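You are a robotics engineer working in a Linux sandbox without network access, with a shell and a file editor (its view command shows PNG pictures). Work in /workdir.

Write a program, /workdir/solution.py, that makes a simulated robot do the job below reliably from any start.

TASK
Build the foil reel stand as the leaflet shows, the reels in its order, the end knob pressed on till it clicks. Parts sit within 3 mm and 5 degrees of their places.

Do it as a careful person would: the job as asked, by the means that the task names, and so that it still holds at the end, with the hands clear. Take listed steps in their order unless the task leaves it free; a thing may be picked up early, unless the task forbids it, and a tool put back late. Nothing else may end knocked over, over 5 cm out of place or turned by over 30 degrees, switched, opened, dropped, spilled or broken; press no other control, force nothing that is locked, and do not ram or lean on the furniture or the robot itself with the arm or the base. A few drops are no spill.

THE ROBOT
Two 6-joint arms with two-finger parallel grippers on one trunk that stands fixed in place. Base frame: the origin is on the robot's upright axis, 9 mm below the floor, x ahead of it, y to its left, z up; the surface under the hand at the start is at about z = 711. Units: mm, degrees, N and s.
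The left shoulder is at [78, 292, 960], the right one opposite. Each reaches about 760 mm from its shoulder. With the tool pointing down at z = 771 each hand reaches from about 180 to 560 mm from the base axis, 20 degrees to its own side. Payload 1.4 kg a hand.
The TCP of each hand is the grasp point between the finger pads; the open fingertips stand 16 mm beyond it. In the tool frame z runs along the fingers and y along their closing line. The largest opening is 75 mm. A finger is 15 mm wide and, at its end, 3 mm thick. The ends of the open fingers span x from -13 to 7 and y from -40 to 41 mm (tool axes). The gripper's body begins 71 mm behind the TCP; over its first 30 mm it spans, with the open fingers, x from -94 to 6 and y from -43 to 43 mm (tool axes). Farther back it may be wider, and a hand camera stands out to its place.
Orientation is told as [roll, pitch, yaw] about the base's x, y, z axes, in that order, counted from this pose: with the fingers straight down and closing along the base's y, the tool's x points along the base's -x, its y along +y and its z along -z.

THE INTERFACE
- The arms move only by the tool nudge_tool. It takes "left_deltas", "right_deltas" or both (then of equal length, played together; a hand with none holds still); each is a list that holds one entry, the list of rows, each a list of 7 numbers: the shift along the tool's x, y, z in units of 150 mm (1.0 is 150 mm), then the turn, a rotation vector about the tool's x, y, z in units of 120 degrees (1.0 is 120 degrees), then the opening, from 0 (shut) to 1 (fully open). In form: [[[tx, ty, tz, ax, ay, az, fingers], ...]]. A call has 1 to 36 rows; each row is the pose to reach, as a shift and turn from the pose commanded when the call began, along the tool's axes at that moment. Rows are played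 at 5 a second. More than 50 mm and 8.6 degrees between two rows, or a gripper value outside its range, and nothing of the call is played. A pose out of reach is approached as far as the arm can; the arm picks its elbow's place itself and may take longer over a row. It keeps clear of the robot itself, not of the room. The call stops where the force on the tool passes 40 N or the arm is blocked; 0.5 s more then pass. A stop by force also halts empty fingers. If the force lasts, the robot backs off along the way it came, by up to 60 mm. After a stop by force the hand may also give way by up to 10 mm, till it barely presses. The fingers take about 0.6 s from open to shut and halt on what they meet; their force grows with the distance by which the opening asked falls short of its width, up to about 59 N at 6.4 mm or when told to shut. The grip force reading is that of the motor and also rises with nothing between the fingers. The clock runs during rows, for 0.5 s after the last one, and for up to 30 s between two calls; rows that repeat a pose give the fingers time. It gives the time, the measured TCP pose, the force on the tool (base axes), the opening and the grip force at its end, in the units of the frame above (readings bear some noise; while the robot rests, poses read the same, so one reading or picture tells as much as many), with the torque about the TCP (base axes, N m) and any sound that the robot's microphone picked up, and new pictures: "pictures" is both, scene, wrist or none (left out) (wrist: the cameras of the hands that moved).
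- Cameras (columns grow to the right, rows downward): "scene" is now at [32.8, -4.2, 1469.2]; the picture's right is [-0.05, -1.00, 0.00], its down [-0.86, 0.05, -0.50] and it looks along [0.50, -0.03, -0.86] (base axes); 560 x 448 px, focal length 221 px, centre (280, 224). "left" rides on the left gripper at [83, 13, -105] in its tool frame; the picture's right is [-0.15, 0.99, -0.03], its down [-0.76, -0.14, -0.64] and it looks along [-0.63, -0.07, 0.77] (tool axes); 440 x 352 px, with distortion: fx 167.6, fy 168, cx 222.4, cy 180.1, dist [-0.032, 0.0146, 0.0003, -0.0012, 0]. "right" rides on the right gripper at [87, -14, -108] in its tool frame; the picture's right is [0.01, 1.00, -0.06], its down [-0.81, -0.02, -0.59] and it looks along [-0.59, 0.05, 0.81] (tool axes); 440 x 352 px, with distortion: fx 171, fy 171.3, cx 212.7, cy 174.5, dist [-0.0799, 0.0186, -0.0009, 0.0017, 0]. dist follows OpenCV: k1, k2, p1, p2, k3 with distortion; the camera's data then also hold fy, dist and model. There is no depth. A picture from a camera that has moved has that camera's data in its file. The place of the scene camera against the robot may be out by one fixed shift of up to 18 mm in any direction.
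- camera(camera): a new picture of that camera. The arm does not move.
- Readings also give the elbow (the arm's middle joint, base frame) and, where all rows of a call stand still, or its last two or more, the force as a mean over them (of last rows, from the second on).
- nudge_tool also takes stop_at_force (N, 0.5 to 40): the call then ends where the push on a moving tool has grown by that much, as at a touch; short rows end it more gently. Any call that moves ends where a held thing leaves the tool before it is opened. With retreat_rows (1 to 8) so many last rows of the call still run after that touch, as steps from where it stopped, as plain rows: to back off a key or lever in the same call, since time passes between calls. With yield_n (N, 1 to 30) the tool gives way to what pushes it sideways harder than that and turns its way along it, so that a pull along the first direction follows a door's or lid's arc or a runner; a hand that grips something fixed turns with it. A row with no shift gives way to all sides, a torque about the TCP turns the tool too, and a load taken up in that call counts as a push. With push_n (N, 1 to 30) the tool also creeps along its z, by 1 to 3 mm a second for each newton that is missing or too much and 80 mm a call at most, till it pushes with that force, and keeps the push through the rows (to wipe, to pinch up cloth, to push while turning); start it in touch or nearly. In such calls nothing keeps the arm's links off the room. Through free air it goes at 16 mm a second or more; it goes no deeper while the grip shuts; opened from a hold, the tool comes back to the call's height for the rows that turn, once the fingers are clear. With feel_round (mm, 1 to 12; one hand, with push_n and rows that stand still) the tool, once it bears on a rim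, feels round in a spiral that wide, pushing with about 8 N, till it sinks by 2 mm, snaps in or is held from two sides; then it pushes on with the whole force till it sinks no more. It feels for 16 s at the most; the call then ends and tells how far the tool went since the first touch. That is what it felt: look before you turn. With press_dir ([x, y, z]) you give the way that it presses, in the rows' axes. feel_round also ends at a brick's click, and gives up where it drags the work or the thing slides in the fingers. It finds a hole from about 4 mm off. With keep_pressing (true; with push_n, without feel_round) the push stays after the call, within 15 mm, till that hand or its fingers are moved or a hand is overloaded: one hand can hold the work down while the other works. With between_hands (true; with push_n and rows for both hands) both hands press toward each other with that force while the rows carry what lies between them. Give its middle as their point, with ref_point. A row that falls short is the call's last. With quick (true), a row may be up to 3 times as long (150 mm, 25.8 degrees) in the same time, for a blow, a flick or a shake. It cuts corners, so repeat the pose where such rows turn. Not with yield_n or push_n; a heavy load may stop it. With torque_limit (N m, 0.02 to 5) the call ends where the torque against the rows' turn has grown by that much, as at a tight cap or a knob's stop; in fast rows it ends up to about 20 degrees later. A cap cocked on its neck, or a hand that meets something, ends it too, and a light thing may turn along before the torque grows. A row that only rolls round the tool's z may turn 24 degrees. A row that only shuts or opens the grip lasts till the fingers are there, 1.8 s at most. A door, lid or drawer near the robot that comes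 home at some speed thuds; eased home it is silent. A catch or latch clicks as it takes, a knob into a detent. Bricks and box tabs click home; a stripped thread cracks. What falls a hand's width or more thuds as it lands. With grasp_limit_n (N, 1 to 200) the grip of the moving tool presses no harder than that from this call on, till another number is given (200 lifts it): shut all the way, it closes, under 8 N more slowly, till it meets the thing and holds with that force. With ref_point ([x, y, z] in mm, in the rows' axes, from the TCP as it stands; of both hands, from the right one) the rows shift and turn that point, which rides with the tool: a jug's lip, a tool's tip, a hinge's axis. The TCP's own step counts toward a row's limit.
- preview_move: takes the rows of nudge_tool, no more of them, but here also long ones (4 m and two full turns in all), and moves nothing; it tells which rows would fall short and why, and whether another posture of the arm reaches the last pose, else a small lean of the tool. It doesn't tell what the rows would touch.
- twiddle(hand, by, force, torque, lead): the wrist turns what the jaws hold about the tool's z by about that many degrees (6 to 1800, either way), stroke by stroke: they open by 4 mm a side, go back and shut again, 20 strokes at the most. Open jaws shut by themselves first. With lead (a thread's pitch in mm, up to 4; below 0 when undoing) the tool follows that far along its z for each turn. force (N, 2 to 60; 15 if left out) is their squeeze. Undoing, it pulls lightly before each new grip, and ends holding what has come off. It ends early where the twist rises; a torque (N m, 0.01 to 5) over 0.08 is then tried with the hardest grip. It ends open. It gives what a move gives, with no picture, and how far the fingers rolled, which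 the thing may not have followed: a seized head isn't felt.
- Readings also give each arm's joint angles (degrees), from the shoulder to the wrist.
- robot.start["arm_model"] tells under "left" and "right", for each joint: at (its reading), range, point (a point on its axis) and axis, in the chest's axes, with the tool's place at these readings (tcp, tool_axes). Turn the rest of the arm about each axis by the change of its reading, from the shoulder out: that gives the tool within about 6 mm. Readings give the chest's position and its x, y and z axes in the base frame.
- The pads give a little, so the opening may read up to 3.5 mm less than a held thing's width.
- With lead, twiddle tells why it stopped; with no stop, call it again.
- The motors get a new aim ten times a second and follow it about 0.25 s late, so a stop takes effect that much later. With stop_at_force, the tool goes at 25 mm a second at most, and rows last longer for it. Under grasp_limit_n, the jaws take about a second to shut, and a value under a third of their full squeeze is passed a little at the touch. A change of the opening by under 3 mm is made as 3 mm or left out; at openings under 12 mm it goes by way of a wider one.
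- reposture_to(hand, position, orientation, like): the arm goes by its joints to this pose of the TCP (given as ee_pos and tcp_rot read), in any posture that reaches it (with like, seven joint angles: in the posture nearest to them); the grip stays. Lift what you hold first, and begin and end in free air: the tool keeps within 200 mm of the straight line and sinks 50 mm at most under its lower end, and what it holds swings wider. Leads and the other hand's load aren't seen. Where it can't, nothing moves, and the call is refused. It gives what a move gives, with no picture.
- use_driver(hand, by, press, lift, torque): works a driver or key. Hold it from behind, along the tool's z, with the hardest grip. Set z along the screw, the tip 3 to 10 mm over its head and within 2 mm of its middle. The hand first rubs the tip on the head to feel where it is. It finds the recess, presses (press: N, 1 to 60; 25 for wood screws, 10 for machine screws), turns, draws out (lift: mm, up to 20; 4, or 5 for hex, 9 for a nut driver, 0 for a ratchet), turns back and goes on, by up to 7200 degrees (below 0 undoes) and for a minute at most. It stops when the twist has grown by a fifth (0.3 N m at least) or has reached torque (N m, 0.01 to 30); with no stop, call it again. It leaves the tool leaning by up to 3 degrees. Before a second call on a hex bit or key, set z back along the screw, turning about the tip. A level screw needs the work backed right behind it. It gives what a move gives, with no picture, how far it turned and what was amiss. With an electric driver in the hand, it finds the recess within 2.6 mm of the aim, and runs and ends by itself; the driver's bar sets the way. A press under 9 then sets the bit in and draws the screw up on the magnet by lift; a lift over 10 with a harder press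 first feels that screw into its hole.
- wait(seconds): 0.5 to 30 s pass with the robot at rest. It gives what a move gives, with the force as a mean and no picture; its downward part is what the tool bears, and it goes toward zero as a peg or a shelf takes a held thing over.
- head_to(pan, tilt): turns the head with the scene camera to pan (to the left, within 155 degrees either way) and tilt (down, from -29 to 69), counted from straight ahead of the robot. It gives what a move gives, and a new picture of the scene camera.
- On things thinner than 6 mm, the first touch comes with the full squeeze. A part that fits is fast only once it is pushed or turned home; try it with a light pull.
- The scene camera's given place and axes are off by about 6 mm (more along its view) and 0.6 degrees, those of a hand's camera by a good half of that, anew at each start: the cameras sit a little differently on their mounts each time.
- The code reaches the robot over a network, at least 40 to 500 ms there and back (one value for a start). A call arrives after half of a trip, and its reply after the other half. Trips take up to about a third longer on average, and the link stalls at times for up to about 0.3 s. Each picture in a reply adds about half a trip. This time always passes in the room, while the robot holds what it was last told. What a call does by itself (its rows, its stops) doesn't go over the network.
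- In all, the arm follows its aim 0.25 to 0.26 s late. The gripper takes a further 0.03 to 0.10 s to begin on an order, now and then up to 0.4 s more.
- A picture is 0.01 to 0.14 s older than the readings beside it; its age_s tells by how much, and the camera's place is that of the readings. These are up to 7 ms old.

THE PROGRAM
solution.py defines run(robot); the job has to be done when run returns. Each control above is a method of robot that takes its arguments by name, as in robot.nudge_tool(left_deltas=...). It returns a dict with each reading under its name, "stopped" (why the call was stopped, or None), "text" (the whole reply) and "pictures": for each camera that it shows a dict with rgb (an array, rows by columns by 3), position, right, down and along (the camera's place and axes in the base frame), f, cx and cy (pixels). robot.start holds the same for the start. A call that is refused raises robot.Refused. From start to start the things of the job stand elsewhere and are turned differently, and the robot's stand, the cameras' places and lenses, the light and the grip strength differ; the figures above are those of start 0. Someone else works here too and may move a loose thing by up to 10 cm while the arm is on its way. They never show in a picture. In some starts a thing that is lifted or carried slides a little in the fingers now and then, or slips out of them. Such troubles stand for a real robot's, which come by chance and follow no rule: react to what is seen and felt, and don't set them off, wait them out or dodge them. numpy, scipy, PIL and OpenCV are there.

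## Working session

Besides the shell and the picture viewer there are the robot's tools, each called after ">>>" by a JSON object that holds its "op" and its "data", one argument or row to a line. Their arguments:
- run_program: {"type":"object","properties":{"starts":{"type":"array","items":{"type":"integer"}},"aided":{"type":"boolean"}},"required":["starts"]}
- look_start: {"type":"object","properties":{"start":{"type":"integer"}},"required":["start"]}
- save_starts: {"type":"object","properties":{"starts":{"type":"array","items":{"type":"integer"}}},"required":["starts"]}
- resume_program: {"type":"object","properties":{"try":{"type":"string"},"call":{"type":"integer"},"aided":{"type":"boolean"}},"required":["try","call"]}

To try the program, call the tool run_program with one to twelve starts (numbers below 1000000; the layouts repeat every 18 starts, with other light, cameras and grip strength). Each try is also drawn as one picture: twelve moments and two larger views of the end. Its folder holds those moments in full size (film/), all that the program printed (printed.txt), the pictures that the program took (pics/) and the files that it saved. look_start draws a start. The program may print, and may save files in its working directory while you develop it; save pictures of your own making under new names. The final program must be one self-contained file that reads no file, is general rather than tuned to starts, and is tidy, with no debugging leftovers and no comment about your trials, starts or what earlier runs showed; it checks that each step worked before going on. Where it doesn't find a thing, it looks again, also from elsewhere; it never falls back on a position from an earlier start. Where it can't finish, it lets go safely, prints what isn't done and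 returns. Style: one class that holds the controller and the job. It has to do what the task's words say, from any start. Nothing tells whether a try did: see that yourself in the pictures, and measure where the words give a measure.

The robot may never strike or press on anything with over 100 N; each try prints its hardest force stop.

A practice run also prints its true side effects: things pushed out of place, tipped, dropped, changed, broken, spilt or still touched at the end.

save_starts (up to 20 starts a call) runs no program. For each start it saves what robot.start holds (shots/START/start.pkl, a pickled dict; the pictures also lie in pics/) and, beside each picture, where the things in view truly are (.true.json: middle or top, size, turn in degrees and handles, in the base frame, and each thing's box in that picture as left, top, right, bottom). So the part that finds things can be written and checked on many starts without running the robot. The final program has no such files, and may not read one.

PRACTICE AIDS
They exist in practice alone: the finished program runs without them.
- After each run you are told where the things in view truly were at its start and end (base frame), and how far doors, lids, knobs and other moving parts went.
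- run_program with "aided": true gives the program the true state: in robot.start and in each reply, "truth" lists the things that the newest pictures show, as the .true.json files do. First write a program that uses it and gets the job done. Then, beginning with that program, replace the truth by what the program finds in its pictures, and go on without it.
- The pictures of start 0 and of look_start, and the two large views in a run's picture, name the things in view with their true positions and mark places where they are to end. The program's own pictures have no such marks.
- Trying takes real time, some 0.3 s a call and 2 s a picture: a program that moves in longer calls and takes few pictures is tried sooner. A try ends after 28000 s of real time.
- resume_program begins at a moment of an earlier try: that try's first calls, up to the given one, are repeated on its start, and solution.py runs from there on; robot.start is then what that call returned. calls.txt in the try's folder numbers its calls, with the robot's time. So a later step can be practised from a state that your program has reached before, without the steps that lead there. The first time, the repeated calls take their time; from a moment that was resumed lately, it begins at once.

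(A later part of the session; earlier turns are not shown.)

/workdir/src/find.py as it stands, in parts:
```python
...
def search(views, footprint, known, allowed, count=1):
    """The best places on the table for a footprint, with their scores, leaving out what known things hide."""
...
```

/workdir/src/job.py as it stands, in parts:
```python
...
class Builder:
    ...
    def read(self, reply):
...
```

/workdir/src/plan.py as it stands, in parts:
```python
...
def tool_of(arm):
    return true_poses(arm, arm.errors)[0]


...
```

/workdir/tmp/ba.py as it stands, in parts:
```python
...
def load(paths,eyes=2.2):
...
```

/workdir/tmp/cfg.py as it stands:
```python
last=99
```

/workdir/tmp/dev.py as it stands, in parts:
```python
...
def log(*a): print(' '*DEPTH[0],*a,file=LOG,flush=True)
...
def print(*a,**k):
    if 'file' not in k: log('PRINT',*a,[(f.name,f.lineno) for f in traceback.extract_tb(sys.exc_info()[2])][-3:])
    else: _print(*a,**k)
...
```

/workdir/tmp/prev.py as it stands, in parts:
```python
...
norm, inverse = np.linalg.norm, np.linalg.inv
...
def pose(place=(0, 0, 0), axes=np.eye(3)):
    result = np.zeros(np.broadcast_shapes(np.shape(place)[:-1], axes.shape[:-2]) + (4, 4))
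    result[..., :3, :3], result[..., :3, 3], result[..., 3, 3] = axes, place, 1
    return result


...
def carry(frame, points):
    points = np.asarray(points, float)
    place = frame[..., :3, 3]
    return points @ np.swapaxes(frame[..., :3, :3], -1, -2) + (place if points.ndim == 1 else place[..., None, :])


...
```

```bash
cd /workdir && cat tmp/dev.py | head -150; cat lg; cat tmp/c1.py
```

```text
import pickle, os, sys, traceback, functools, time as _time
np.set_printoptions(precision=1,suppress=True,linewidth=200)
REC=[]; TRUTH={}; LOG=open('log.txt','w'); DEPTH=[0]
def log(*a): print(' '*DEPTH[0],*a,file=LOG,flush=True)
class Count:
    def __init__(s,r,n): s.r=r; s.n=n; s.start=r.start; s.Refused=r.Refused
    def __getattr__(s,k):
        def f(**o):
            s.n+=1; r=getattr(s.r,k)(**o)
            odd=[l for l in r['text'].split('\n') if l and not l.startswith(('time','stops so far','stopped in','taken','left_','right_','left joints','right joints','chest','head','pics','pict'))]
            if odd or r.get('stopped'): log('!!',s.n,k,r.get('stopped'),odd)
            if k=='camera' and r.get('truth'): TRUTH[s.n]=r['truth']
            return r
        return f
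def overlay(v,items,sc=2):
    im=cv2.resize(np.clip(v.rgb,0,255).astype(np.uint8),None,fx=sc,fy=sc,interpolation=cv2.INTER_CUBIC); eye=v.pose[:3,3]
    for it in items:
        P,_=edge_points(it,eye,max(1,2*norm(it.pose[:3,3]-eye)/v.focal[0])); d,_,_=cast(items+v.hands,eye,unit(P-eye))
        p=project(v,P[d>norm(P-eye,axis=1)-2]); p=p[in_picture(v,p)]
        for x,y in ((p+.5)*sc).astype(int): im[y,x]=(0,255,255)
    return im[::-1,::-1,::-1] if v.state else im[...,::-1]
_ro=read_order
def read_order(*a):
    r=_ro(*a); log('order',r); return r
FITS=[]; LAST=[None]; _ft=fit_things
def fit_things(*a):
    r=_ft(*a); FITS.append('%.2f/%d'%(r.share,r.count)); return r
_print=print
def print(*a,**k):
    if 'file' not in k: log('PRINT',*a,[(f.name,f.lineno) for f in traceback.extract_tb(sys.exc_info()[2])][-3:])
    else: _print(*a,**k)
def dump(v,T): pickle.dump((SimpleNamespace(**{k:(x.astype(np.uint8) if k=='rgb' else x) for k,x in vars(v).items() if k not in('even','opponent','likeness')}),T),open(f'v{v.n}.pkl','wb'))
class Dev(Builder):
    def checkpoint(s,name,**more):
        d={k:v for k,v in vars(s).items() if k not in('robot','reply')}; d['calls']=s.robot.n; d.update(more)
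        pickle.dump(d,open(f'ck_{s.robot.n}.pkl','wb')); log('== CK',s.robot.n,name,'t',s.reply['time'] if hasattr(s,'reply') else '')
    def hand_view(s,arm):
        c=true_poses(arm,arm.errors)[1]; v=super().hand_view(arm); v.surprise=change_to(c,v.pose); return v
    def look(s,arm):
        v=super().look(arm); v.n=s.robot.n
        if s.lost: dump(v,s.things)
        if not v.match or norm(v.surprise[:3])>2.5: log(v.n,'look',arm.hand,len(v.spots),v.match and v.surprise)
        return v
    def refit(s,items,views,*d,**k):
        p0=items[0].pose; FITS.clear(); f=super().refit(items,views,*d,**k)
        log(s.robot.n,'fit',items[0].kind,*FITS,np.kron(np.eye(2),(k.get('axes') if k.get('axes') is not None else items[0].pose)[:3,:3].T)@change_to(p0,items[0].pose) if f else None)
        for v in views:
            if hasattr(v,'n'): dump(v,s.things)
        return f
    def overview(s):
        v=super().overview(); v.n=s.robot.n; dump(v,s.things); return v
    def settle(s,arm,goal,*a,**k):
        n=s.robot.n; e0=change_to(tool_of(arm),goal); r=super().settle(arm,goal,*a,**k); log(s.robot.n,'settle',e0,s.robot.n-n,'->%.1f'%r); return r
    def slide(s,arm,tools,*a,**k):
        r=super().slide(arm,tools,*a,**k); e=change_to(tools[-1],tool_of(arm))
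        if norm(e)>3: log(s.robot.n,'slide',np.kron(np.eye(2),s.stand[0].pose[:3,:3].T)@e)
        return r
    def fingers(s,arm,o,*a,**k):
        t=tool_of(arm); r=super().fingers(arm,o,*a,**k); log(s.robot.n,'fingers',arm.hand,o,arm.gap,s.reply[arm.hand+'_gripper_force'],change_to(t,tool_of(arm))[:3]); return r
    def offset(s,item,f):
        r=super().offset(item,f); log(s.robot.n,'offset',item.kind,r.reshape(-1,6)[0]); return r
    def read(s,r):
        super().read(r); REC.append({h:(np.array(a.aim),a.q,a.sure,r[h+'_force'],r[h+'_ft_torque'],a.held and a.held.kind) for h,a in s.arms.items()}|{'n':s.robot.n})
    def do_step(s,name,frames):
        k=[n for n,_ in s.steps].index(name)+1
        if k<len(s.stand): return True
        s.checkpoint(name)
        if k>CFG['last']: raise StopAsyncIteration
        return super().do_step(name,frames)
    def prepare(s):
        if not s.steps: super().prepare(); log(s.order,round(s.scale,3)); s.checkpoint('base')
        if CFG['code']: c=CFG['code']; CFG['code']=None; exec(c,dict(globals(),b=s))
    def set_base(s):
        if not s.sited: super().set_base()
    def recover(s):
        log(s.robot.n,'recover'); s.checkpoint('recover'); return super().recover()
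    def refit_held(s,arm,views):
        p=arm.held.pose; super().refit_held(arm,views); c=change_to(p,arm.held.pose)
        if norm(c)>3.5: log(s.robot.n,'SLID',arm.held.kind,c)
    def bear(s,arm,f):
        t=tool_of(arm); f0=arm.burden; super().bear(arm,f); R=s.stand[0].pose[:3,:3]; log(s.robot.n,'bear',arm.hand,f0@R,f@R,change_to(t,tool_of(arm))[:3]@R)
    def gauge_reels(s,p):
        r=super().gauge_reels(p); log(s.robot.n,'gauge',np.array(list(r[0].values())),round(r[1],1) or ''); return r
    def find_again(s,item):
        p=item.pose
        try: super().find_again(item)
        finally:
            c=carry(placed(item),{'cheek':40*Z,'spindle':-78*X,'base':15*Z}.get(item.kind,0*Z)); T=[t for t in (TRUTH[max(TRUTH)] if TRUTH else []) if item.kind in t['name']]
            log(s.robot.n,'found',item.kind,c,'tilt %.0f'%np.degrees(np.arccos(item.pose[2,2])),[(t['centre'],t['tilt']) for t in sorted(T,key=lambda t:norm(t['centre'][:2]-c[:2]))[:1]])
    def glide(s,routes,pace=0.85):
        arm=s.arms[list(routes)[0]]; name=[k for k,t in s.things.items() if t is arm.held]
        if name and name[0] in DROPS and pace==0.6:
            DROPS.remove(name[0]); r=routes[arm.hand]; super().glide({arm.hand:r[:max(1,int(len(r)*RNG[0].uniform(0,.8)))]},pace)
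            log(s.robot.n,'PRINT drop',name[0],arm.held.pose[:3,3]); s.fingers(arm,min(75,arm.gap+10)); s.fingers(arm,0)
        return super().glide(routes,pace)
DROPS=[]; RNG=[]
CFG={'drops':[],'ck':None,'last':99,'code':None}
def run(robot):
    exec(open('/workdir/tmp/cfg.py').read(),CFG)
    RNG.append(np.random.default_rng(int(robot.start['pictures']['scene']['rgb'].sum()) if 'scene' in robot.start['pictures'] else 0)); DROPS.extend(RNG[0].choice(c) for c in CFG['drops'])
    try:
        if CFG['ck'] and '*' in CFG['ck']:
            import glob
            def far(p):
                A=pickle.load(open(p,'rb'))['arms']; return sum(norm(A[h].q-read_joints(h,robot.start)) for h in SIDE)
            CFG['ck']=min(glob.glob(CFG['ck']),key=far); log(CFG['ck'])
        if CFG['ck']:
            b=Dev.__new__(Dev); vars(b).update(pickle.load(open(CFG['ck'],'rb'))); b.robot=Count(robot,b.calls); b.reply=robot.start
            for t in b.things.values(): t.shape=shape_of(t.kind)
            b.steps=seats(b.order,b.scale)
            if b.lost: b.persist(b.recover)
        else: b=Dev(Count(robot,0))
        b.run()
    except StopAsyncIteration: pass
    except Exception:
        log('EXC',[(f.name,f.lineno) for f in traceback.extract_tb(sys.exc_info()[2])][-4:],repr(sys.exc_info()[1]))
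    if robot.start.get('truth'): b.robot.camera(camera='scene')
    pickle.dump(REC,open('rec.pkl','wb')); pickle.dump(TRUTH,open('truth.pkl','wb'))
#!/bin/bash
cd /workdir; d=$(ls -d runs/*${1:+_start$1} | sort | tail -1); echo $d; tail -n ${2:-200} $d/log.txt | sed 's/  */ /g; s/-0\. /0 /g; s/\. / /g; s/\[ /[/'
from lib import *
d=sys.argv[1]; h=sys.argv[2]; R=pickle.load(open(f'runs/{d}/rec.pkl','rb')); v,T=pickle.load(open(f'runs/{d}/v{sys.argv[3]}.pkl','rb')); a=v.state; B=T['base'].pose
for r in R:
    if int(sys.argv[4])<=r['n']<=int(sys.argv[5]): a.q=r[h][1]; t=inverse(B)@tool_of(a); print(r['n'],t[:3,3].round(1),t[:3,2],r[h][1].round(1),(r[h][0]-r[h][1]).round(1),(r[h][3]@B[:3,:3]).round())
```

```bash
cd /workdir && grep -n "" runs/049_start124/printed.txt | awk -F: '$1>0' | grep -n -i "CK 148" ; awk '/CK 148/{f=1} f{print; n++} n>45{exit}' runs/049_start124/printed.txt | cut -c1-260
```

```text
(no output)
```

```bash
cd /workdir && awk '/CK 148/{f=1} f{print; n++} n>30{exit}' runs/049_start124/log.txt | sed 's/  */ /g; s/-0\. /0 /g; s/\. / /g; s/\[ /[/' | cut -c1-200; ./py tmp/c1.py 049_start124 right 159 158 171; ls runs/049_start124/v1[4-7]*
```

```text
 == CK 148 silver t 308.0
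 148 offset silver [-263.2 -113 -18.2 0.2 -0.7 -178.8]
 150 fit base 0.83/295 0.85/293 [0 0.1 0.2 0 0 -0.2]
 150 gauge [0.1 -1 0.4] 
 150 offset copper [-34.9 0.4 0.5 0 0 0 ]
 150 offset red [33.5 0.4 0.5 0 0 0 ]
 152 look right 51 [1.7 1.8 -1.1 0.7 -0.6 -0.1]
 152 fit silver 0.92/95 [0.1 0.5 -0.1 0 0 0 ]
 155 settle [-0.4 1.3 0.8 0.2 0 0.3] 2 ->1.0
 156 fingers right 0 54.2 10.8 [1.7 -0.1 0.6]
 157 slide [2.7 -1.1 -3.5 -0.2 -0.3 0 ]
 159 fit silver 0.93/103 [-2.9 0.1 1 0 -1.7 0.1]
 159 SLID silver [0.5 3 0.6 1.7 -0.3 -0.1]
 159 fit base 0.96/174 [2.4 -0.4 0 0 0 -0.1]
 160 settle [0 0.3 -0.4 0.1 0.3 -0.4] 0 ->0.8
 161 slide [-8.1 5.3 20.8 1.1 2.3 -0.1]
 167 settle [-6.5 -7 -21.9 -2.1 1.5 0.1] 6 ->17.3
 168 slide [-7.8 7.7 19.9 2 2.5 0.3]
 169 fingers right 69.6 69.4 0.0 [-1.5 -0.9 -6.2]
 171 fit base 0.76/223 0.76/224 [-3.8 0.9 -0.1 -0.1 0 0.1]
 171 fit silver 0.09/13 0.23/13 0.11/17 0.18/18 None
 174 fit base 0.68/334 0.68/314 [0.8 -0.2 -0.1 0 -0.1 0.1]
 174 fit silver 0.28/29 0.32/31 0.19/33 0.28/35 None
 177 fit base 0.66/305 0.71/305 [0.7 -0.1 0 0 0 0 ]
 177 fit silver 0.26/40 0.28/42 0.22/56 0.25/68 None
 PRINT Trouble: the silver is not where it was [('set_part', 2000), ('set_reel', 1750), ('add_to_stand', 1706)]
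 177 recover
 == CK 177 recover t 368.5
 194 found silver [485.5 -103.4 87.3] tilt 57 [([483.0, -102.0, 792.0], 34)]
 194 offset silver [-4.5 5.2 34.3 -4.5 -56.7 -7.5]
 197 fit base 0.68/246 0.69/247 [-0.7 -0.2 0.1 0 0 0 ]
158 [-17.   -0.9 164.3] [-0.5  -0.   -0.87] [ 19.6  35.3  84.5  45.2  63.2 -54.6] [-0.4  1.5  0.5 -1.7 -0.3 -0.1] [-0. -0.  2.]
160 [-13.1   0.5 120.7] [-0.48  0.   -0.88] [ 19.6  38.9  88.7  38.1  64.5 -55.6] [-0.4  1.6  0.6 -1.6  1.2 -0.7] [ 0. -0.  1.]
161 [-21.4   5.8  84.8] [-0.51  0.02 -0.86] [ 19.6  42.9  91.4  29.   63.1 -54.6] [-0.4  3.7  1.4 -2.2  1.3  0.6] [ 1. -2.  9.]
162 [-21.1   6.1  84.3] [-0.51  0.02 -0.86] [ 19.6  43.   91.4  28.9  63.2 -54.5] [-0.6  2.4  0.  -0.1  2.1 -0. ] [-0. -4.  4.]
163 [-21.1   6.5  84.2] [-0.51  0.02 -0.86] [ 19.5  43.   91.4  28.9  63.1 -55.1] [-0.4  2.4  0.2 -0.2  2.4 -1.3] [ 1. -3.  4.]
164 [-20.9   6.6  84.1] [-0.51  0.02 -0.86] [ 19.5  43.   91.5  28.9  63.1 -55.2] [-0.5  2.5  0.1 -0.2  2.2  0.1] [ 1. -2.  4.]
165 [-20.8   6.7  83.8] [-0.51  0.02 -0.86] [ 19.5  43.   91.6  28.7  63.1 -55.2] [-0.5  2.5  0.  -0.   2.1 -0. ] [ 0. -2.  4.]
166 [-21.2   7.   83.3] [-0.51  0.02 -0.86] [ 19.6  42.9  91.8  28.3  63.2 -55.1] [-0.5  2.5  0.1  0.1  2.2 -0.1] [ 0. -1.  6.]
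167 [-20.8   7.2  83.4] [-0.51  0.02 -0.86] [ 19.5  43.   91.8  28.3  63.2 -55.2] [-0.5  2.5  1.3 -0.3  2.2  0.1] [ 0. -1.  5.]
168 [-21.2   8.2  78.9] [-0.51  0.03 -0.86] [ 19.5  43.5  92.1  27.2  63.2 -55.2] [-0.3  3.8  0.9 -1.2  2.6  0.1] [ 1. -2.  9.]
169 [-20.1   6.8  72.7] [-0.51  0.02 -0.86] [ 19.5  44.2  92.2  26.9  63.4 -55.2] [-0.4 -1.  -0.2  0.3 -0.2  0. ] [-1.  2. -0.]
170 [-19.    5.5 141.4] [-0.5   0.02 -0.86] [ 19.5  37.1  87.2  39.3  63.5 -55.2] [-0.4 -2.  -1.6  1.4 -0.1 -0. ] [-0. -1. -2.]
runs/049_start124/v146.pkl
runs/049_start124/v148.pkl
runs/049_start124/v150.pkl
runs/049_start124/v152.pkl
runs/049_start124/v159.pkl
runs/049_start124/v171.pkl
runs/049_start124/v174.pkl
runs/049_start124/v177.pkl
runs/049_start124/v179.pkl
```

```bash
cd /workdir && cat vw.py; cat tmp/lr.py; ./py tmp/lr.py 049
```

```text
from lib import *
# vw.py RUN scale crop n[:name] ...
d=sorted(glob.glob('runs/*'+sys.argv[1].strip('-')+'*'))[-1]; sc=float(sys.argv[2]); crop=int(sys.argv[3]); ims=[]
for a in sys.argv[4:]:
    n,_,name=a.partition(':'); raw=n.endswith('r'); v,T=pickle.load(open(f'{d}/v{n.strip("r")}.pkl','rb'))
    I=[t for k,t in T.items() if name and k.startswith(name.replace('_',' '))][:1]; I+=[t for t in T.values() if not any(t is i for i in I)]
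    im=cv2.resize(v.rgb,None,fx=sc,fy=sc,interpolation=cv2.INTER_CUBIC) if raw else draw(v,I,sc,rot=False)
    if crop:
        c=((project(v,I[0].pose[:3,3]) if name else v.centre)*sc).astype(int); c=np.clip(c,crop//2,np.array(im.shape[1::-1])-crop//2); im=im[c[1]-crop//2:c[1]+crop//2,c[0]-crop//2:c[0]+crop//2]
    im=np.ascontiguousarray(im); cv2.putText(im,n,(3,14),0,.5,(255,0,0),1); ims.append(im)
save('a',tile(ims,min(len(ims),max(1,1500//ims[0].shape[1]))))
from lib import *
import re
rows=[]
for d in sorted(glob.glob('runs/03[5-9]*')+glob.glob('runs/04*')+glob.glob('runs/05*')):
    if not os.path.exists(d+'/rec.pkl') or d[5:8]<sys.argv[1]: continue
    L=open(d+'/log.txt').read(); m=re.search(r'CK (\d+) silver',L)
    if not m or 'drop silver' in L: continue
    L=L[m.start():]; m=re.search(r'(\d+) fit silver.*\n *\1 fit base.*\n(?:.*slide.*\n)? *(\d+) settle \[.*\] (\d+) ->(\S+)\n( *\d+ slide \[(.*)\])?',L)
    if not m: continue
    v,T=pickle.load(open(f'{d}/v{m[1]}.pkl','rb')); a=v.state; B=T['base']; t=inverse(B.pose)@tool_of(a)
    rad=unit((chain(a.hand,a.q)[0][4]-(60,300*SIDE[a.hand],0))*[1,1,0]); xs=sorted((inverse(B.pose)@T[k].pose)[0,3] for k in ('red','copper'))
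    rows.append((a.hand[0],round(rad@B.pose[:3,0],2),'p%d'%np.degrees(np.arcsin(t[2,0])),'cl%.1f'%((xs[1]-xs[0])/2-30*B.scale),m[3],d[5:8]+'_'+d.split('start')[1],np.array(m[6].split(),float)[:3] if m[6] else ''))
for r in sorted(rows,key=lambda r:r[:2]): print(*r,end=' | ')
l 0.23 p-9 cl2.9 2 049_132  | l 0.27 p-19 cl4.8 4 049_126  | l 0.27 p-27 cl5.0 3 049_131  | l 0.45 p-19 cl5.4 2 049_118  | l 0.56 p-19 cl5.1 0 049_128  | r -0.54 p-29 cl4.6 1 049_130  | r -0.02 p-30 cl5.3 1 049_127  | 
```

```bash
cd /workdir && cat > tmp/rb.py <<'E'
from lib import *
import re
rows=[]
for d in sorted(glob.glob('runs/04[4-9]*')+glob.glob('runs/05*')):
    if not os.path.exists(d+'/rec.pkl'): continue
    L=open(d+'/log.txt').read()
    for k in ('red','copper','dark','silver'):
        m=re.search(r'CK (\d+) '+k,L)
        if not m or 'drop '+k in L: continue
        S=L[m.start():]; m=re.search(r'(\d+) fit '+k+r'.*\[(.*)\]\n(?:.*SLID.*\n)? *\1 fit base.*\[(.*)\]\n',S)
        if not m or m.start()>2500: continue
        v,T=pickle.load(open(f'{d}/v{m[1]}.pkl','rb')); a=v.state; B=T['base']; t=inverse(B.pose)@tool_of(a)
        h=np.array(m[2].split(),float); b=np.array(m[3].split(),float); side=np.sign(t[0,0])
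        pitch=np.degrees(np.arcsin(t[2,0]))
        rows.append((k,a.hand[0],side,round(pitch/10)*10,(t[:3,:3]@h[:3])[0]*side,(t[:3,:3]@h[:3])[2],h[4],b[0]*side,bool(v.match),len(v.spots)))
from collections import defaultdict
for key in (lambda r:r[0],lambda r:(r[1],r[2],r[3])):
    G=defaultdict(list)
    for r in rows: G[key(r)].append(r[4:])
    for k in sorted(G):
        A=np.array(G[k],float); print(k,len(A),'med',np.median(A,0).round(1),'sd',A.std(0).round(1))
E
./py tmp/rb.py
```

```text
copper 40 med [-0.9 -0.5 -0.4  0.2  1.  78.5] sd [ 0.8  1.1  0.4  0.6  0.  15.6]
dark 37 med [-0.6  0.8 -0.6  0.6  1.  82. ] sd [ 0.8  1.   0.6  0.6  0.  19.2]
red 39 med [-1.2  0.1 -0.4  0.3  1.  80. ] sd [ 0.9  0.8  0.4  0.6  0.  14.4]
silver 36 med [-0.6  0.  -0.6  0.9  1.  80.5] sd [ 0.9  0.7  0.3  0.7  0.  13.6]
('l', np.float64(-1.0), -30) 3 med [-0.6  0.1 -0.7  1.6  1.  66. ] sd [0.3 0.2 0.4 0.8 0.  4.2]
('l', np.float64(-1.0), -20) 15 med [-0.8 -0.2 -0.7  1.1  1.  69. ] sd [ 0.7  0.5  0.3  0.7  0.  10.8]
('l', np.float64(-1.0), -10) 32 med [-0.9 -0.3 -0.5  0.2  1.  77.5] sd [ 0.9  0.8  0.3  0.7  0.  16.4]
('l', np.float64(-1.0), 0) 19 med [-0.7 -0.3 -0.6  0.2  1.  83. ] sd [ 1.   1.4  0.1  0.3  0.  13.6]
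('l', np.float64(1.0), 0) 6 med [-1.1 -0.9 -0.4  0.7  1.  82. ] sd [0.7 1.  0.7 0.4 0.  9.7]
('l', np.float64(1.0), 10) 4 med [-0.6  0.1 -0.6  0.6  1.  96.5] sd [ 0.4  1.1  0.3  0.2  0.  20.4]
('r', np.float64(-1.0), 0) 3 med [-0.  -0.4 -0.2  0.   1.  71. ] sd [0.9 0.5 0.1 0.2 0.  7.4]
('r', np.float64(1.0), -40) 3 med [-0.7  1.4 -0.8  1.2  1.  57. ] sd [0.3 1.3 1.1 0.4 0.  3.7]
('r', np.float64(1.0), -30) 21 med [-0.7  0.9 -0.7  0.9  1.  75. ] sd [ 1.1  0.7  0.4  0.6  0.  12.4]
('r', np.float64(1.0), -20) 21 med [-0.9  0.8 -0.3  0.3  1.  79. ] sd [ 0.9  0.5  0.4  0.5  0.  13. ]
('r', np.float64(1.0), -10) 22 med [-1.  -0.2 -0.2  0.3  1.  93. ] sd [ 0.7  0.7  0.5  0.5  0.  11.3]
('r', np.float64(1.0), 0) 3 med [ 0.9  2.  -0.2  0.4  1.  82. ] sd [ 0.3  0.5  0.3  0.8  0.  16. ]
```

```bash
cd /workdir && cat ed.py; grep -n "bring(" src/job.py; grep -n "def gauge_reel" -A32 src/find.py; awk '/CK .* bar/{f=1} f{print; n++} n>50{exit}' runs/049_start128/log.txt | sed 's/  */ /g; s/-0\. /0 /g; s/\. / /g; s/\[ /[/' | cut -c1-200
```

```text
def sub(p,*pairs):
    p=p if '/' in p else f'/workdir/src/{p}.py'
    s=open(p).read()
    for a,b in pairs:
        assert a in s,(p,a); s=s.replace(a,b)
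    open(p,'w').write(s)
def swap(p,start,end,new):
    p=p if '/' in p else f'/workdir/src/{p}.py'
    s=open(p).read(); i=s.index(start); j=s.index(end,i+1) if end else len(s)
    open(p,'w').write(s[:i]+new+s[j:])
495:    def bring(self, arm, frame):
513:            self.bring(arm, tilted(lean, 1, -5, 36))
530:        self.bring(arm, frames[-1])
620:        self.bring(arm, frames[-1])
687:            self.bring(arm, frames[-1])
212:def gauge_reel(view, frame, scale, others):
213-    """How far along its axis a reel lies from this pose, by the two edges of its rim; None if that is hidden."""
214-    eye, xs = view.pose[:3, 3], np.arange(-27, 27.1, 0.25)
215-    outward = unit(carry(inverse(frame), eye) * [0, 1, 1]) @ turn(np.outer(np.arange(-50, 51, 5), X))
216-    points = carry(frame, scale * (xs[:, None, None] * X + REEL_R * outward))
217-    pixels, lines = project(view, points), (points - eye)[np.abs(xs) < 8].reshape(-1, 3)
218-    if not in_picture(view, pixels, 1).all() or (cast(others + view.hands, eye, unit(lines))[0] < norm(lines, axis=1) - 8).mean() > 0.25:
219-        return None
220-    colours = np.sqrt(sample(view.even, pixels)) @ OPPONENT.T
221-    steps = np.pad(np.median(norm(colours[4:] - colours[:-4], axis=2), 1), 2)
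222-    shifts = xs[np.abs(xs) < 11]
223-    edges, inside = (np.interp([shifts - half, shifts + half], xs, steps) for half in (REEL_HALF, REEL_HALF - 2.5))
224-    return scale * shifts[(edges / (inside + 3 * np.median(steps))).prod(0).argmax()]
 == CK 318 bar t 626.9
 321 fit base 0.90/142 0.89/143 [-1.1 -0.6 0 0 0 0 ]
 323 fit base 0.95/256 [0.2 0.8 0.4 0 0 0.1]
 323 fit spindle 0.97/32 [0.8 0 -0.5 0 -0.1 0 ]
 323 offset spindle [0.8 0 -0.5 0 -0.1 0 ]
 323 gauge [-1.4 -3.2 -4.2 -5.7] 0.8
 327 fit base 0.99/322 [0.8 -0.2 -0.2 0.1 0.1 0 ]
 328 settle [-0.1 0.2 0.4 0 -0.1 -0.2] 0 ->0.5
 329 fingers right 0 54.4 14.8 [0.4 0.1 -0.5]
 333 settle [-0.1 -1.8 2 0.2 0 -0.3] 3 ->0.9
 334 fingers right 69.4 69.4 0.0 [0.4 -0.6 0 ]
 337 fit base 0.98/338 [-0.2 -0.3 -0.1 0 0.1 0 ]
 339 settle [0.9 -0.3 1 0.1 -0.1 -0.1] 1 ->1.0
 340 fingers right 0 54.1 14.9 [0 -0.1 0 ]
 348 settle [-1 -2.6 1.7 0 0.1 -0.4] 7 ->1.7
 349 fingers right 69.1 69.1 0.1 [-0.2 0.4 0 ]
 353 fit base 0.97/264 [-1.1 0.1 0 -0.1 0 0 ]
 355 settle [-0.5 1.5 -0.2 0 0 -0.1] 1 ->0.7
 356 fingers left 0 54.1 14.8 [0.5 0 0 ]
 363 settle [0 -3.2 1.9 0 0 0 ] 7 ->1.9
 364 fingers left 69.1 69.1 0.1 [0 0 -0.]
 368 fit base 0.84/335 0.85/335 [0 0.3 0 0.1 0 0.2]
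 370 settle [0.1 1 0 0.1 0 -0.1] 1 ->1.1
 371 fingers left 0 54.1 15.5 [0.1 0.1 -0.1]
 377 settle [0 -1.4 1.9 0 0 0 ] 6 ->1.4
 378 fingers left 69.1 69.1 0.1 [0 0 0.]
 381 fit base 0.89/147 0.89/148 [0 -0.6 0.2 0 0 -0.1]
 383 fit base 0.90/163 [-0.1 0.6 0.1 0 0 0 ]
 385 fit base 0.91/155 [-0.1 -0.2 0.1 0 0 0 ]
 PRINT Trouble: the reels can't be seen [('space_reels', 1883), ('gauge_reels', 2113), ('gauge_reels', 1869)]
 385 recover
 == CK 385 recover t 745.2
 388 fit base 0.91/167 [0 -0.6 0 0 0 0 ]
 391 fit base 0.91/170 [0.2 0.8 0 0 0 0.1]
 394 fit base 0.90/168 [-0.1 -0.2 0 0 0 -0.1]
 PRINT Trouble: the reels can't be seen [('space_reels', 1883), ('gauge_reels', 2113), ('gauge_reels', 1869)]
 394 offset bar [94.9 -169.4 -95.9 -0.2 -0.2 -156.3]
 396 fit bar 1.00/126 [-0.4 0.7 0.5 0 0 0.1]
 398 settle [-1.6 -0.2 -1.5 0 0 -0.5] 1 ->0.9
 399 fingers left 0 24.3 56.2 [0 0 0.1]
 402 fit bar 0.93/81 [-2.6 -0.1 0.5 -0.1 -0.6 0.1]
 402 fit base 0.86/57 0.88/58 [-0.6 0.2 0 0 0 -0.2]
 403 slide [-0.1 2.9 1.1 0.1 -0.1 0.2]
 409 settle [-2.9 0 -1.1 0.1 0.1 -0.2] 6 ->1.7
 411 offset bar [0.7 2.4 0.5 0.1 -0.3 0 ]
 412 fingers left 39.3 39.4 0.0 [0 0.4 -0.8]
 414 fit base 0.97/149 [0.7 0.9 -0.3 0 0 0.3]
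 414 fit bar 0.99/89 [-0.7 0.7 0 -0.2 0.3 -0.4]
 414 offset bar [-0.7 0.7 0 -0.2 0.3 -0.4]
 414 recover
 == CK 414 recover t 793.2
```

```bash
cd /workdir && ./py vw.py 049_start128 1.1 0 321 323 381 383 385 && cat > tmp/g1.py <<'E'
from lib import *
for n in (321,323,381,383,385):
    v,T=pickle.load(open(f'runs/049_start128/v{n}.pkl','rb')); B=T['base'].pose
    print(n,v.state.hand,carry(inverse(B),v.pose[:3,3]).round(),B[:3,3].round(),np.degrees(np.arctan2(B[1,0],B[0,0])).round())
E
./py tmp/g1.py
```

```text
321 left [-42. -84. 217.] [497.   2.   1.] -90.0
323 left [-15.  21. 245.] [498.   2.   1.] -90.0
381 left [-44. -82. 224.] [497.   2.   1.] -90.0
383 left [-46. -85. 218.] [497.   2.   1.] -90.0
385 left [-45. -84. 218.] [497.   3.   1.] -90.0
```

View /workdir/tmp/a.png

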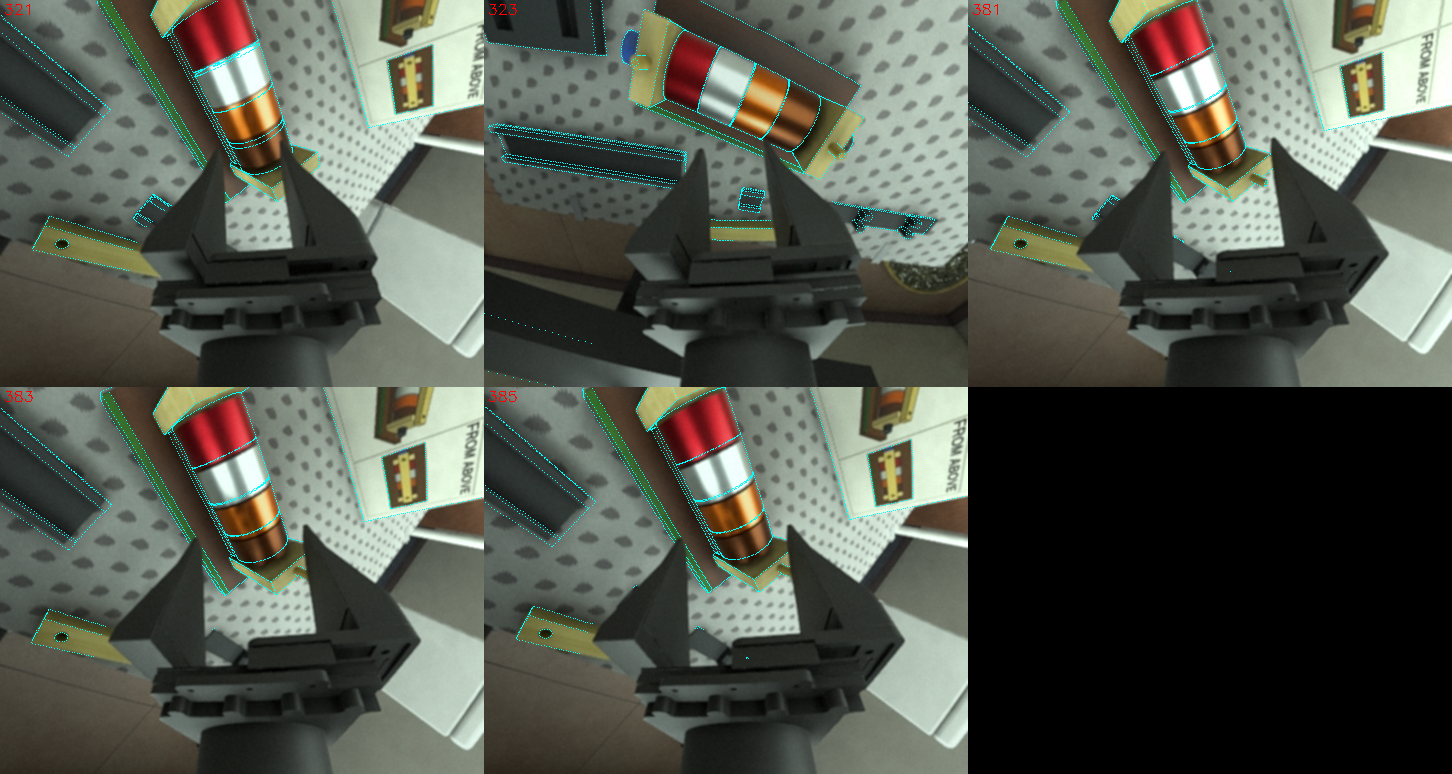

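```bash
cd /workdir && awk '/CK .* bar/{f=1} f{print; n++} n>70{exit}' runs/049_start130/log.txt | sed 's/  */ /g; s/-0\. /0 /g; s/\. / /g; s/\[ /[/' | cut -c1-200 | tail -42; ls runs/049_start130/v3[6-9]*
```

```text
 355 fit base 0.99/303 [-0.8 1.4 0 0.1 0.1 0 ]
 356 settle [0.7 -0.2 0.1 0.1 0 0 ] 0 ->0.9
 357 fingers right 0 54.3 15.2 [0.6 0.9 -0.3]
 358 settle [0.5 2.4 1.9 0 0 0 ] 1 ->0.8
 359 fingers right 69.3 69.3 0.0 [0 -0.1 -0.1]
 362 fit base 0.82/276 0.82/276 [0.8 -1.3 -0.1 0 0 0.1]
 362 fit spindle 0.96/23 [0.9 0.1 0 0 0 -0.1]
 362 offset spindle [0.9 0.1 0 0 0 -0.1]
 362 gauge [-0.2 -1 0.2 0.5] 0.9
 362 offset bar [198.6 -107.5 -96.7 -0.1 -0.6 -178.1]
 364 fit bar 1.00/164 [-0.3 -0.2 0.6 0 0 0 ]
 366 settle [-1 2.2 -0.2 0.6 0.5 0.3] 1 ->0.9
 367 fingers right 0 17.4 54.2 [0.1 0.4 0.1]
 PRINT Trouble: the fingers missed the bar [('fetch', 1649), ('lift', 1640), ('pinch', 1619)]
 367 recover
 == CK 367 recover t 709.2
 368 fingers right 32.4 32.3 0.1 [0 -0.3 0 ]
 370 offset bar [198.9 -107.8 -96.1 -0.1 -0.6 -178.1]
 372 fit bar 0.41/161 0.46/171 None
 PRINT Trouble: the bar is not where it was [('fetch', 1649), ('lift', 1640), ('pinch', 1613)]
 372 recover
 == CK 372 recover t 721.4
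 380 found bar [290 -296.3 13 ] tilt 89 [([281.0, -296.0, 720.0], 90)]
 380 offset bar [199.7 -111.4 -92.6 1.1 -126.5 -127.3]
 PRINT Trouble: no arm can take the bar to its place [('fetch', 1649), ('lift', 1640), ('pinch', 1604)]
 380 recover
 == CK 380 recover t 740.9
 381 offset bar [199.7 -111.4 -92.6 1.1 -126.5 -127.3]
 PRINT Trouble: no arm can take the bar to its place [('fetch', 1649), ('lift', 1640), ('pinch', 1604)]
 381 recover
 == CK 381 recover t 749.2
 381 offset bar [199.7 -111.4 -92.6 1.1 -126.5 -127.3]
 PRINT Trouble: no arm can take the bar to its place [('fetch', 1649), ('lift', 1640), ('pinch', 1604)]
 381 recover
 == CK 381 recover t 749.2
 381 offset bar [199.7 -111.4 -92.6 1.1 -126.5 -127.3]
 PRINT Trouble: no arm can take the bar to its place [('fetch', 1649), ('lift', 1640), ('pinch', 1604)]
 381 recover
 == CK 381 recover t 749.2
 381 offset bar [199.7 -111.4 -92.6 1.1 -126.5 -127.3]
 PRINT Trouble: no arm can take the bar to its place [('fetch', 1649), ('lift', 1640), ('pinch', 1604)]
 381 recover
runs/049_start130/v362.pkl
runs/049_start130/v364.pkl
runs/049_start130/v37.pkl
runs/049_start130/v372.pkl
runs/049_start130/v374.pkl
runs/049_start130/v376.pkl
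runs/049_start130/v378.pkl
runs/049_start130/v380.pkl
```

```bash
cd /workdir && ./py vw.py 049_start130 1.6 0 364 372 && cat > tmp/g1.py <<'E'
from lib import *
R=pickle.load(open('runs/049_start130/rec.pkl','rb')); v,T=pickle.load(open('runs/049_start130/v364.pkl','rb')); a=v.state; B=T['bar'].pose
print(B.round(2))
for r in R:
    if 363<=r['n']<=369: a.q=r['right'][1]; t=inverse(B)@tool_of(a); print(r['n'],t[:3,3].round(1),t[:3,2].round(2),t[:3,1].round(2),carry(t,np.array([[1,-13,16],[1,13,16]])).round(1).tolist(),np.round(r['right'][3]))
E
./py tmp/g1.py; grep -h -A8 "fit bar" runs/04[4-9]*/log.txt | grep "fingers .* 0 " | awk '{print $5}' | tr '\n' ' '
```

```text
[[   0.15   -0.99    0.    293.67]
 [   0.99    0.15   -0.   -296.18]
 [   0.      0.      1.      9.47]
 [   0.      0.      0.      1.  ]]
363 [21.8  3.1 59.9] [ 0.25  0.   -0.97] [0.02 1.   0.01] [[24.5, -9.8, 44.1], [25.1, 16.2, 44.3]] [1. 0. 2.]
365 [22.1 -0.3 15.4] [ 0.25 -0.01 -0.97] [ 0.01  1.   -0.01] [[25.0, -13.4, -0.3], [25.2, 12.6, -0.5]] [ 0. -0.  2.]
366 [24.6  0.7 14.7] [ 0.26 -0.   -0.97] [ 0.  1. -0.] [[27.7, -12.3, -1.0], [27.8, 13.7, -1.1]] [-0.  0. -1.]
367 [25.   0.7 14.7] [ 0.26 -0.   -0.97] [ 0.  1. -0.] [[28.1, -12.4, -0.9], [28.1, 13.6, -1.0]] [-0. -0.  1.]
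368 [24.7  0.6 14.7] [ 0.26 -0.   -0.97] [ 0.  1. -0.] [[27.8, -12.5, -0.9], [27.9, 13.5, -1.0]] [ 0. -1. -0.]
369 [25.3 -0.1 75.4] [ 0.26 -0.01 -0.97] [ 0.    1.   -0.01] [[28.5, -13.2, 59.7], [28.5, 12.8, 59.6]] [-0. -0. -2.]
25.1 24.9 23.9 24.6 23.2 24.4 24.6 23.9 24.0 24.2 24.3 24.8 23.0 23.0 25.1 24.8 24.7 24.5 23.6 24.1 24.8 24.2 23.0 23.0 24.7 24.7 23.3 24.3 17.4 23.8 24.0 
```

View /workdir/tmp/a.png

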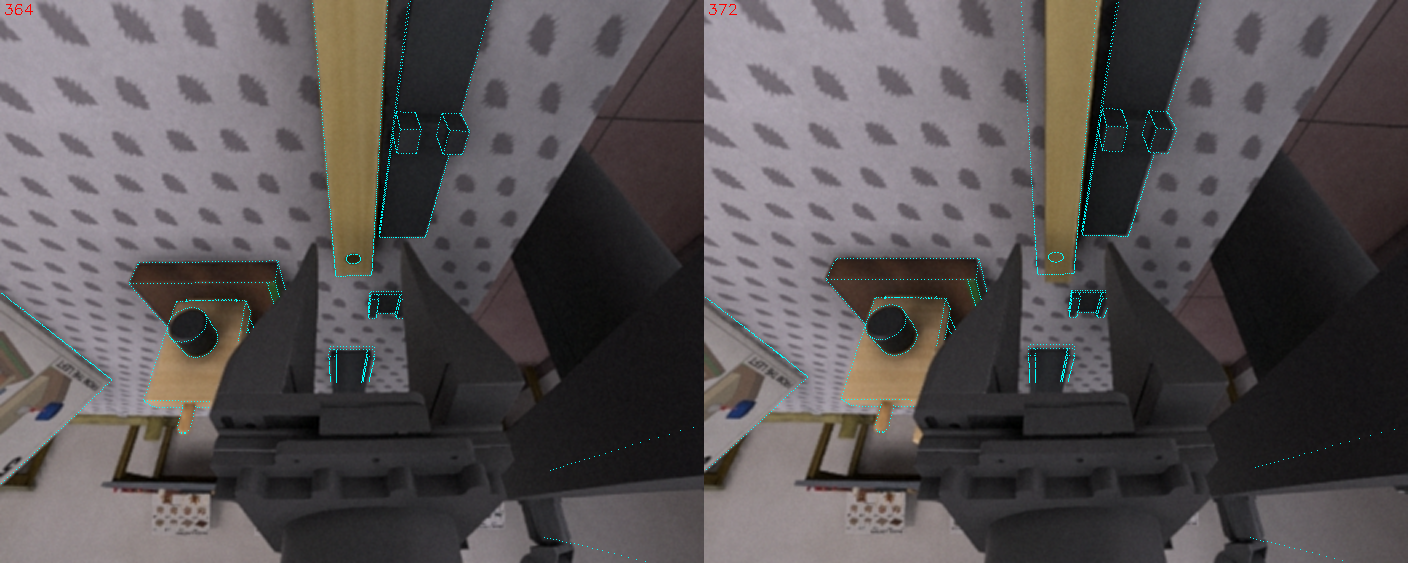

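```bash
cd /workdir && cat src/find.py | sed -n 120,212p; cat src/kin.py | sed -n 1,120p
```

```text
def group_of(kind, frame, scale, views):
    """The things, by name, that a footprint at this place stands for."""
    if not kind.endswith('rack'):
        return {kind: thing(kind, frame @ at_rest(kind, scale), scale)}
    members = {kind: (kind, 0, 0)}
    if kind == 'knob rack':
        members['knob'] = ('knob', 0, 17.3 * scale)
    if kind == 'cheek rack':
        members.update({f'cheek {k + 1}': ('cheek', x * scale, 4 + TENON * scale) for k, x in enumerate((-35, 35))})
    if kind == 'spindle rack':
        members['spindle'] = ('spindle', 0, 21.2 * scale)
    if kind == 'reel rack':
        names, _ = name_reels(np.array([colour_at(views, carry(frame, [(x, y, z) for y, z in ((-20, 54), (-10, 61), (0, 62), (10, 61), (20, 54))])) for x in RACK_SLOTS]))
        members.update({name: (name, x, 34.6 * scale) for name, x in zip(names, RACK_SLOTS)})
    return {name: thing(sort, frame @ pose((x, 0, z)), scale) for name, (sort, x, z) in members.items()}


def find_group(views, kind, known, allowed, scale):
    """The things of this kind that the views bear out best, or an empty dict."""
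    best, found = 0.0, {}
    small, yaws = kind == 'knob rack', {'knob rack': range(0, 180, 30), 'spindle': range(0, 360, 10)}.get(kind, [0])
    places = search(views, FOOTPRINTS[kind], known, allowed, 4 if kind.endswith('rack') and not small else 1)
    for (score, frame), yaw in product(places, yaws):
        group = group_of(kind, frame @ turned(Z, yaw), scale, views)
        items = list(group.values())
        fit_things(views, items, known, spread_of(7, 7, 0, 0, 0, 12 if small else 3), 3 if kind in ('base', 'leaflet') else 1e-3)
        parts = [item for item in items if not item.kind.endswith('rack')]
        fits = [fit_things(views, [item], known + [other for other in items if other is not item],
                           spread_of(1.5, 1.5, 0.5 * (len(items) > 1), 0, 0, 1.5)) for item in parts]
        borne = score * sum(fit.share ** 2 * fit.count for fit in fits)
        if score > 0.15 and all(fit.share > 0.5 and fit.count > 30 for fit in fits) and borne > best:
            best, found = borne, group
    if 'knob' in found:
        face_socket(views, found['knob'])
    return found


def mark_strays(view, item, known):
    """Notes in a view how far off the known things lie, and which pixels suit a part better than them."""
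    distance, material, _ = shown(view, known + view.hands, pixel_grid(view, 1))
    explained = np.maximum(np.choose(material, [likeness(view, name) for name in MATERIALS]), material >= MATERIALS.index('hand'))
    view.likeness['stray'] = blur(np.float32(likeness(view, MATERIALS[item.shape[0].material]) ** 2 * (1 - 0.6 * explained)), 0.8)
    view.distance = np.float32(distance)


def stray_score(view, points):
    """How well points suit the part that is marked in a view; hidden ones suit it middlingly."""
    pixels = project(view, points)
    in_sight = in_picture(view, pixels) & (sample(view.distance, pixels) > norm(points - view.pose[:3, 3], axis=-1) - 4)
    return np.where(in_sight, sample(view.likeness['stray'], pixels), 0.3)


def find_loose(views, item, known, place):
    """Looks for a part near a place, however it lies there; tells whether it was found."""
    def merit(frames):
        return sum(stray_score(view, carry(frames.reshape(-1, 4, 4), points)).mean(1) for view in views).reshape(frames.shape[:-2])

    middle, random = item.shape[0].middle * item.scale, np.random.default_rng(0)
    points = 0.95 * (part_balls(item, 14)[:, :3] - middle)
    for view in views:
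        mark_strays(view, item, known)
    frames = pose(place * [1, 1, 0] + random.uniform((-25, -25, 8), (25, 25, 55), (6000, 3)), turn(random.normal(0, 100, (6000, 3))))
    frames = frames[np.argsort(-merit(frames))[:24]]
    for step in np.geomspace(7, 0.5, 16):
        tries = moved(frames[:, None], random.normal(size=(24, 50, 6)) * step * (1, 1, 1, 2, 2, 2) * (np.arange(50) > 0)[:, None])
        frames = tries[np.arange(24), merit(tries).argmax(1)]
    frames, best, found = frames[np.argsort(-merit(frames))], 0, item.pose
    for frame in [*frames[::3], *frames[0] @ turned(Y, [90, 180]), frames[0] @ turned(Z, 90)]:
        item.pose = frame @ pose(-middle)
        fit = fit_things(views, [item], known, spread_of(3, 3, 3, 5, 5, 5))
        if fit.share > 0.62 and fit.share ** 2 * fit.count > max(best, 20):
            best, found = fit.share ** 2 * fit.count, item.pose
    rolls = range(0, 360, 1 if item.kind in ROUND else 180 if item.kind == 'bar' else 360)
    item.pose = max(found @ turned(X, rolls), key=lambda frame: frame[2, 2])
    if best and item.kind == 'knob':
        face_socket(views, item)
    return best > 0


def read_order(views, leaflet, others):
    """The reels' order in the leaflet's third and seventh picture, and how clear it is."""
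    readings = []
    for height, view in product((215.0, 79.0), views):
        places = [(31.5 + 12.2 * k, height - 2.8 * k, 0.5) for k in range(4)] + [(80, height + 28, 0.5)]
        pixels = project(view, carry(placed(leaflet) @ SHEET, places))
        free = cv2.erode(unhidden(view, others + view.hands), np.ones((9, 9)))
        if in_picture(view, pixels, 2).all() and (sample(free, pixels) > 0.9).all():
            colours = sample(blur(view.rgb, max(0.3, norm(pixels[1] - pixels[0]) / 8)), pixels)
            readings.append(200 * colours[:4] / (colours[4] + 1))
    return name_reels(np.median(readings or np.zeros((1, 4, 3)), 0))


def gauge_reel(view, frame, scale, others):
from itertools import permutations, product
from types import SimpleNamespace

import cv2
import numpy as np
from scipy.spatial import ConvexHull, cKDTree
from scipy.spatial.transform import Rotation

SIDE = {'left': 1.0, 'right': -1.0}
X, Y, Z = np.eye(3)
DOWN = np.diag([-1.0, 1.0, -1.0])
norm, inverse = np.linalg.norm, np.linalg.inv


# Geometry. Poses are 4 x 4 matrices; most of these functions also take stacks of their arguments.
def unit(v):
    return v / np.maximum(norm(v, axis=-1, keepdims=True), 1e-12)


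def skew(v):
    result = np.zeros(v.shape + (3,))
    result[..., 2, 1], result[..., 0, 2], result[..., 1, 0] = v[..., 0], v[..., 1], v[..., 2]
    return result - np.swapaxes(result, -1, -2)


def turn(vector):
    """Rotation matrix of a rotation vector in degrees."""
    vector = np.radians(np.asarray(vector, float))
    angle, cross = norm(vector, axis=-1)[..., None, None], skew(unit(vector))
    return np.eye(3) + np.sin(angle) * cross + (1 - np.cos(angle)) * cross @ cross


def turn_of(matrix):
    """Rotation vector, in degrees, of a rotation matrix or a pose."""
    return Rotation.from_matrix(matrix[..., :3, :3]).as_rotvec(degrees=True)


def pose(place=(0, 0, 0), axes=np.eye(3)):
    result = np.zeros(np.broadcast_shapes(np.shape(place)[:-1], axes.shape[:-2]) + (4, 4))
    result[..., :3, :3], result[..., :3, 3], result[..., 3, 3] = axes, place, 1
    return result


def turned(axis, angles):
    return pose(axes=turn(np.multiply.outer(angles, axis)))


def carry(frame, points):
    points = np.asarray(points, float)
    place = frame[..., :3, 3]
    return points @ np.swapaxes(frame[..., :3, :3], -1, -2) + (place if points.ndim == 1 else place[..., None, :])


def moved(frame, change):
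    """A frame after a shift (mm) and a turn about its own origin (degrees), both in world axes."""
    return pose(frame[..., :3, 3] + change[..., :3], turn(change[..., 3:]) @ frame[..., :3, :3])


def change_to(frame, goal):
    return np.concatenate([goal[..., :3, 3] - frame[..., :3, 3], turn_of(goal @ inverse(frame))], -1)


def lever(arm):
    """Carries a shift and turn over to a point that lies this far off."""
    result = np.eye(6)
    result[:3, 3:] = -np.radians(skew(np.asarray(arm, float)))
    return result


def tool_axes(roll, pitch, yaw):
    return turn(Z * yaw) @ turn(Y * pitch) @ turn(X * roll) @ DOWN


# The arm: six joints, the fixed third reading left out.
SHOULDER_Z = 960.0
WRIST_TO_TCP = np.array([44.0, 0.0, 166.3])
LOW = np.array([-148.0, -88, 22, -88, 2, -118])
HIGH = np.array([173.0, 118, 175, 88, 178, 118])


def chain(hand, q):
    """Joint points, joint axes and the tool's pose at the joint angles q."""
    side = SIDE[hand]
    axes = np.array([-side * Z, Y, Y, Y, side * X, side * Z])
    links = ([20.0, 0, 0], [0, 0, 264.0], [245.0, 0, 60], [0, 0, -74.0], [0.0, 0, 0], DOWN @ WRIST_TO_TCP)
    turns = turn((q - np.array([0, 0, 90, 90, 90, 0]))[..., None] * axes)
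    place, rot = np.zeros(q.shape[:-1] + (3,)) + [60, 300 * side, SHOULDER_Z], np.eye(3)
    points, directions = [], []
    for k, link in enumerate(links):
        rot = rot @ turns[..., k, :, :]
        points.append(place)
        directions.append(rot @ axes[k])
        place = place + rot @ link
    return np.stack(points, -2), np.stack(directions, -2), pose(place, rot @ DOWN)


def forward(hand, q):
    return chain(hand, q)[2]


def jacobian(hand, q):
    """Shift of the TCP (mm) and turn of the tool (degrees) for each degree of each joint."""
    points, axes, tool = chain(hand, q)
    return np.vstack([np.radians(np.cross(axes, tool[:3, 3] - points)).T, axes.T])


def joints_for(hand, tool):
    """Joint angles that give this tool pose; where the arm is too short, the elbow's is out of its range."""
    side = SIDE[hand]
    x, y, z = np.moveaxis(carry(tool, -WRIST_TO_TCP) - [60.0, 300 * side, SHOULDER_Z], -1, 0)
    azimuth, m = np.arctan2(y, x), tool[..., :3, :3] * np.diag(DOWN)
    cos, sin = np.cos(azimuth)[..., None], np.sin(azimuth)[..., None]
    ahead, aside = cos * m[..., 0, :] + sin * m[..., 1, :], cos * m[..., 1, :] - sin * m[..., 0, :]
    pitch, lean = np.arctan2(ahead[..., 2], m[..., 2, 2]), -np.arcsin(np.clip(aside[..., 2], -1, 1))
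    out, up = np.hypot(x, y) - 20 + 74 * np.sin(pitch), z + 74 * np.cos(pitch)
    span, upper, fore = np.hypot(out, up), 264.0, np.hypot(245, 60)
    shoulder = np.arctan2(out, up) - np.arccos(np.clip((span ** 2 + upper ** 2 - fore ** 2) / (2 * span * upper), -1, 1))
    elbow = np.arccos(np.clip((span ** 2 - upper ** 2 - fore ** 2) / (2 * upper * fore), -1, 1)) + np.arctan2(60, 245)
    return np.degrees(np.stack([-side * azimuth, shoulder, elbow, pitch + np.pi - shoulder - elbow, np.pi / 2 + side * lean,
                                side * np.arctan2(aside[..., 0], aside[..., 1])], -1))
```

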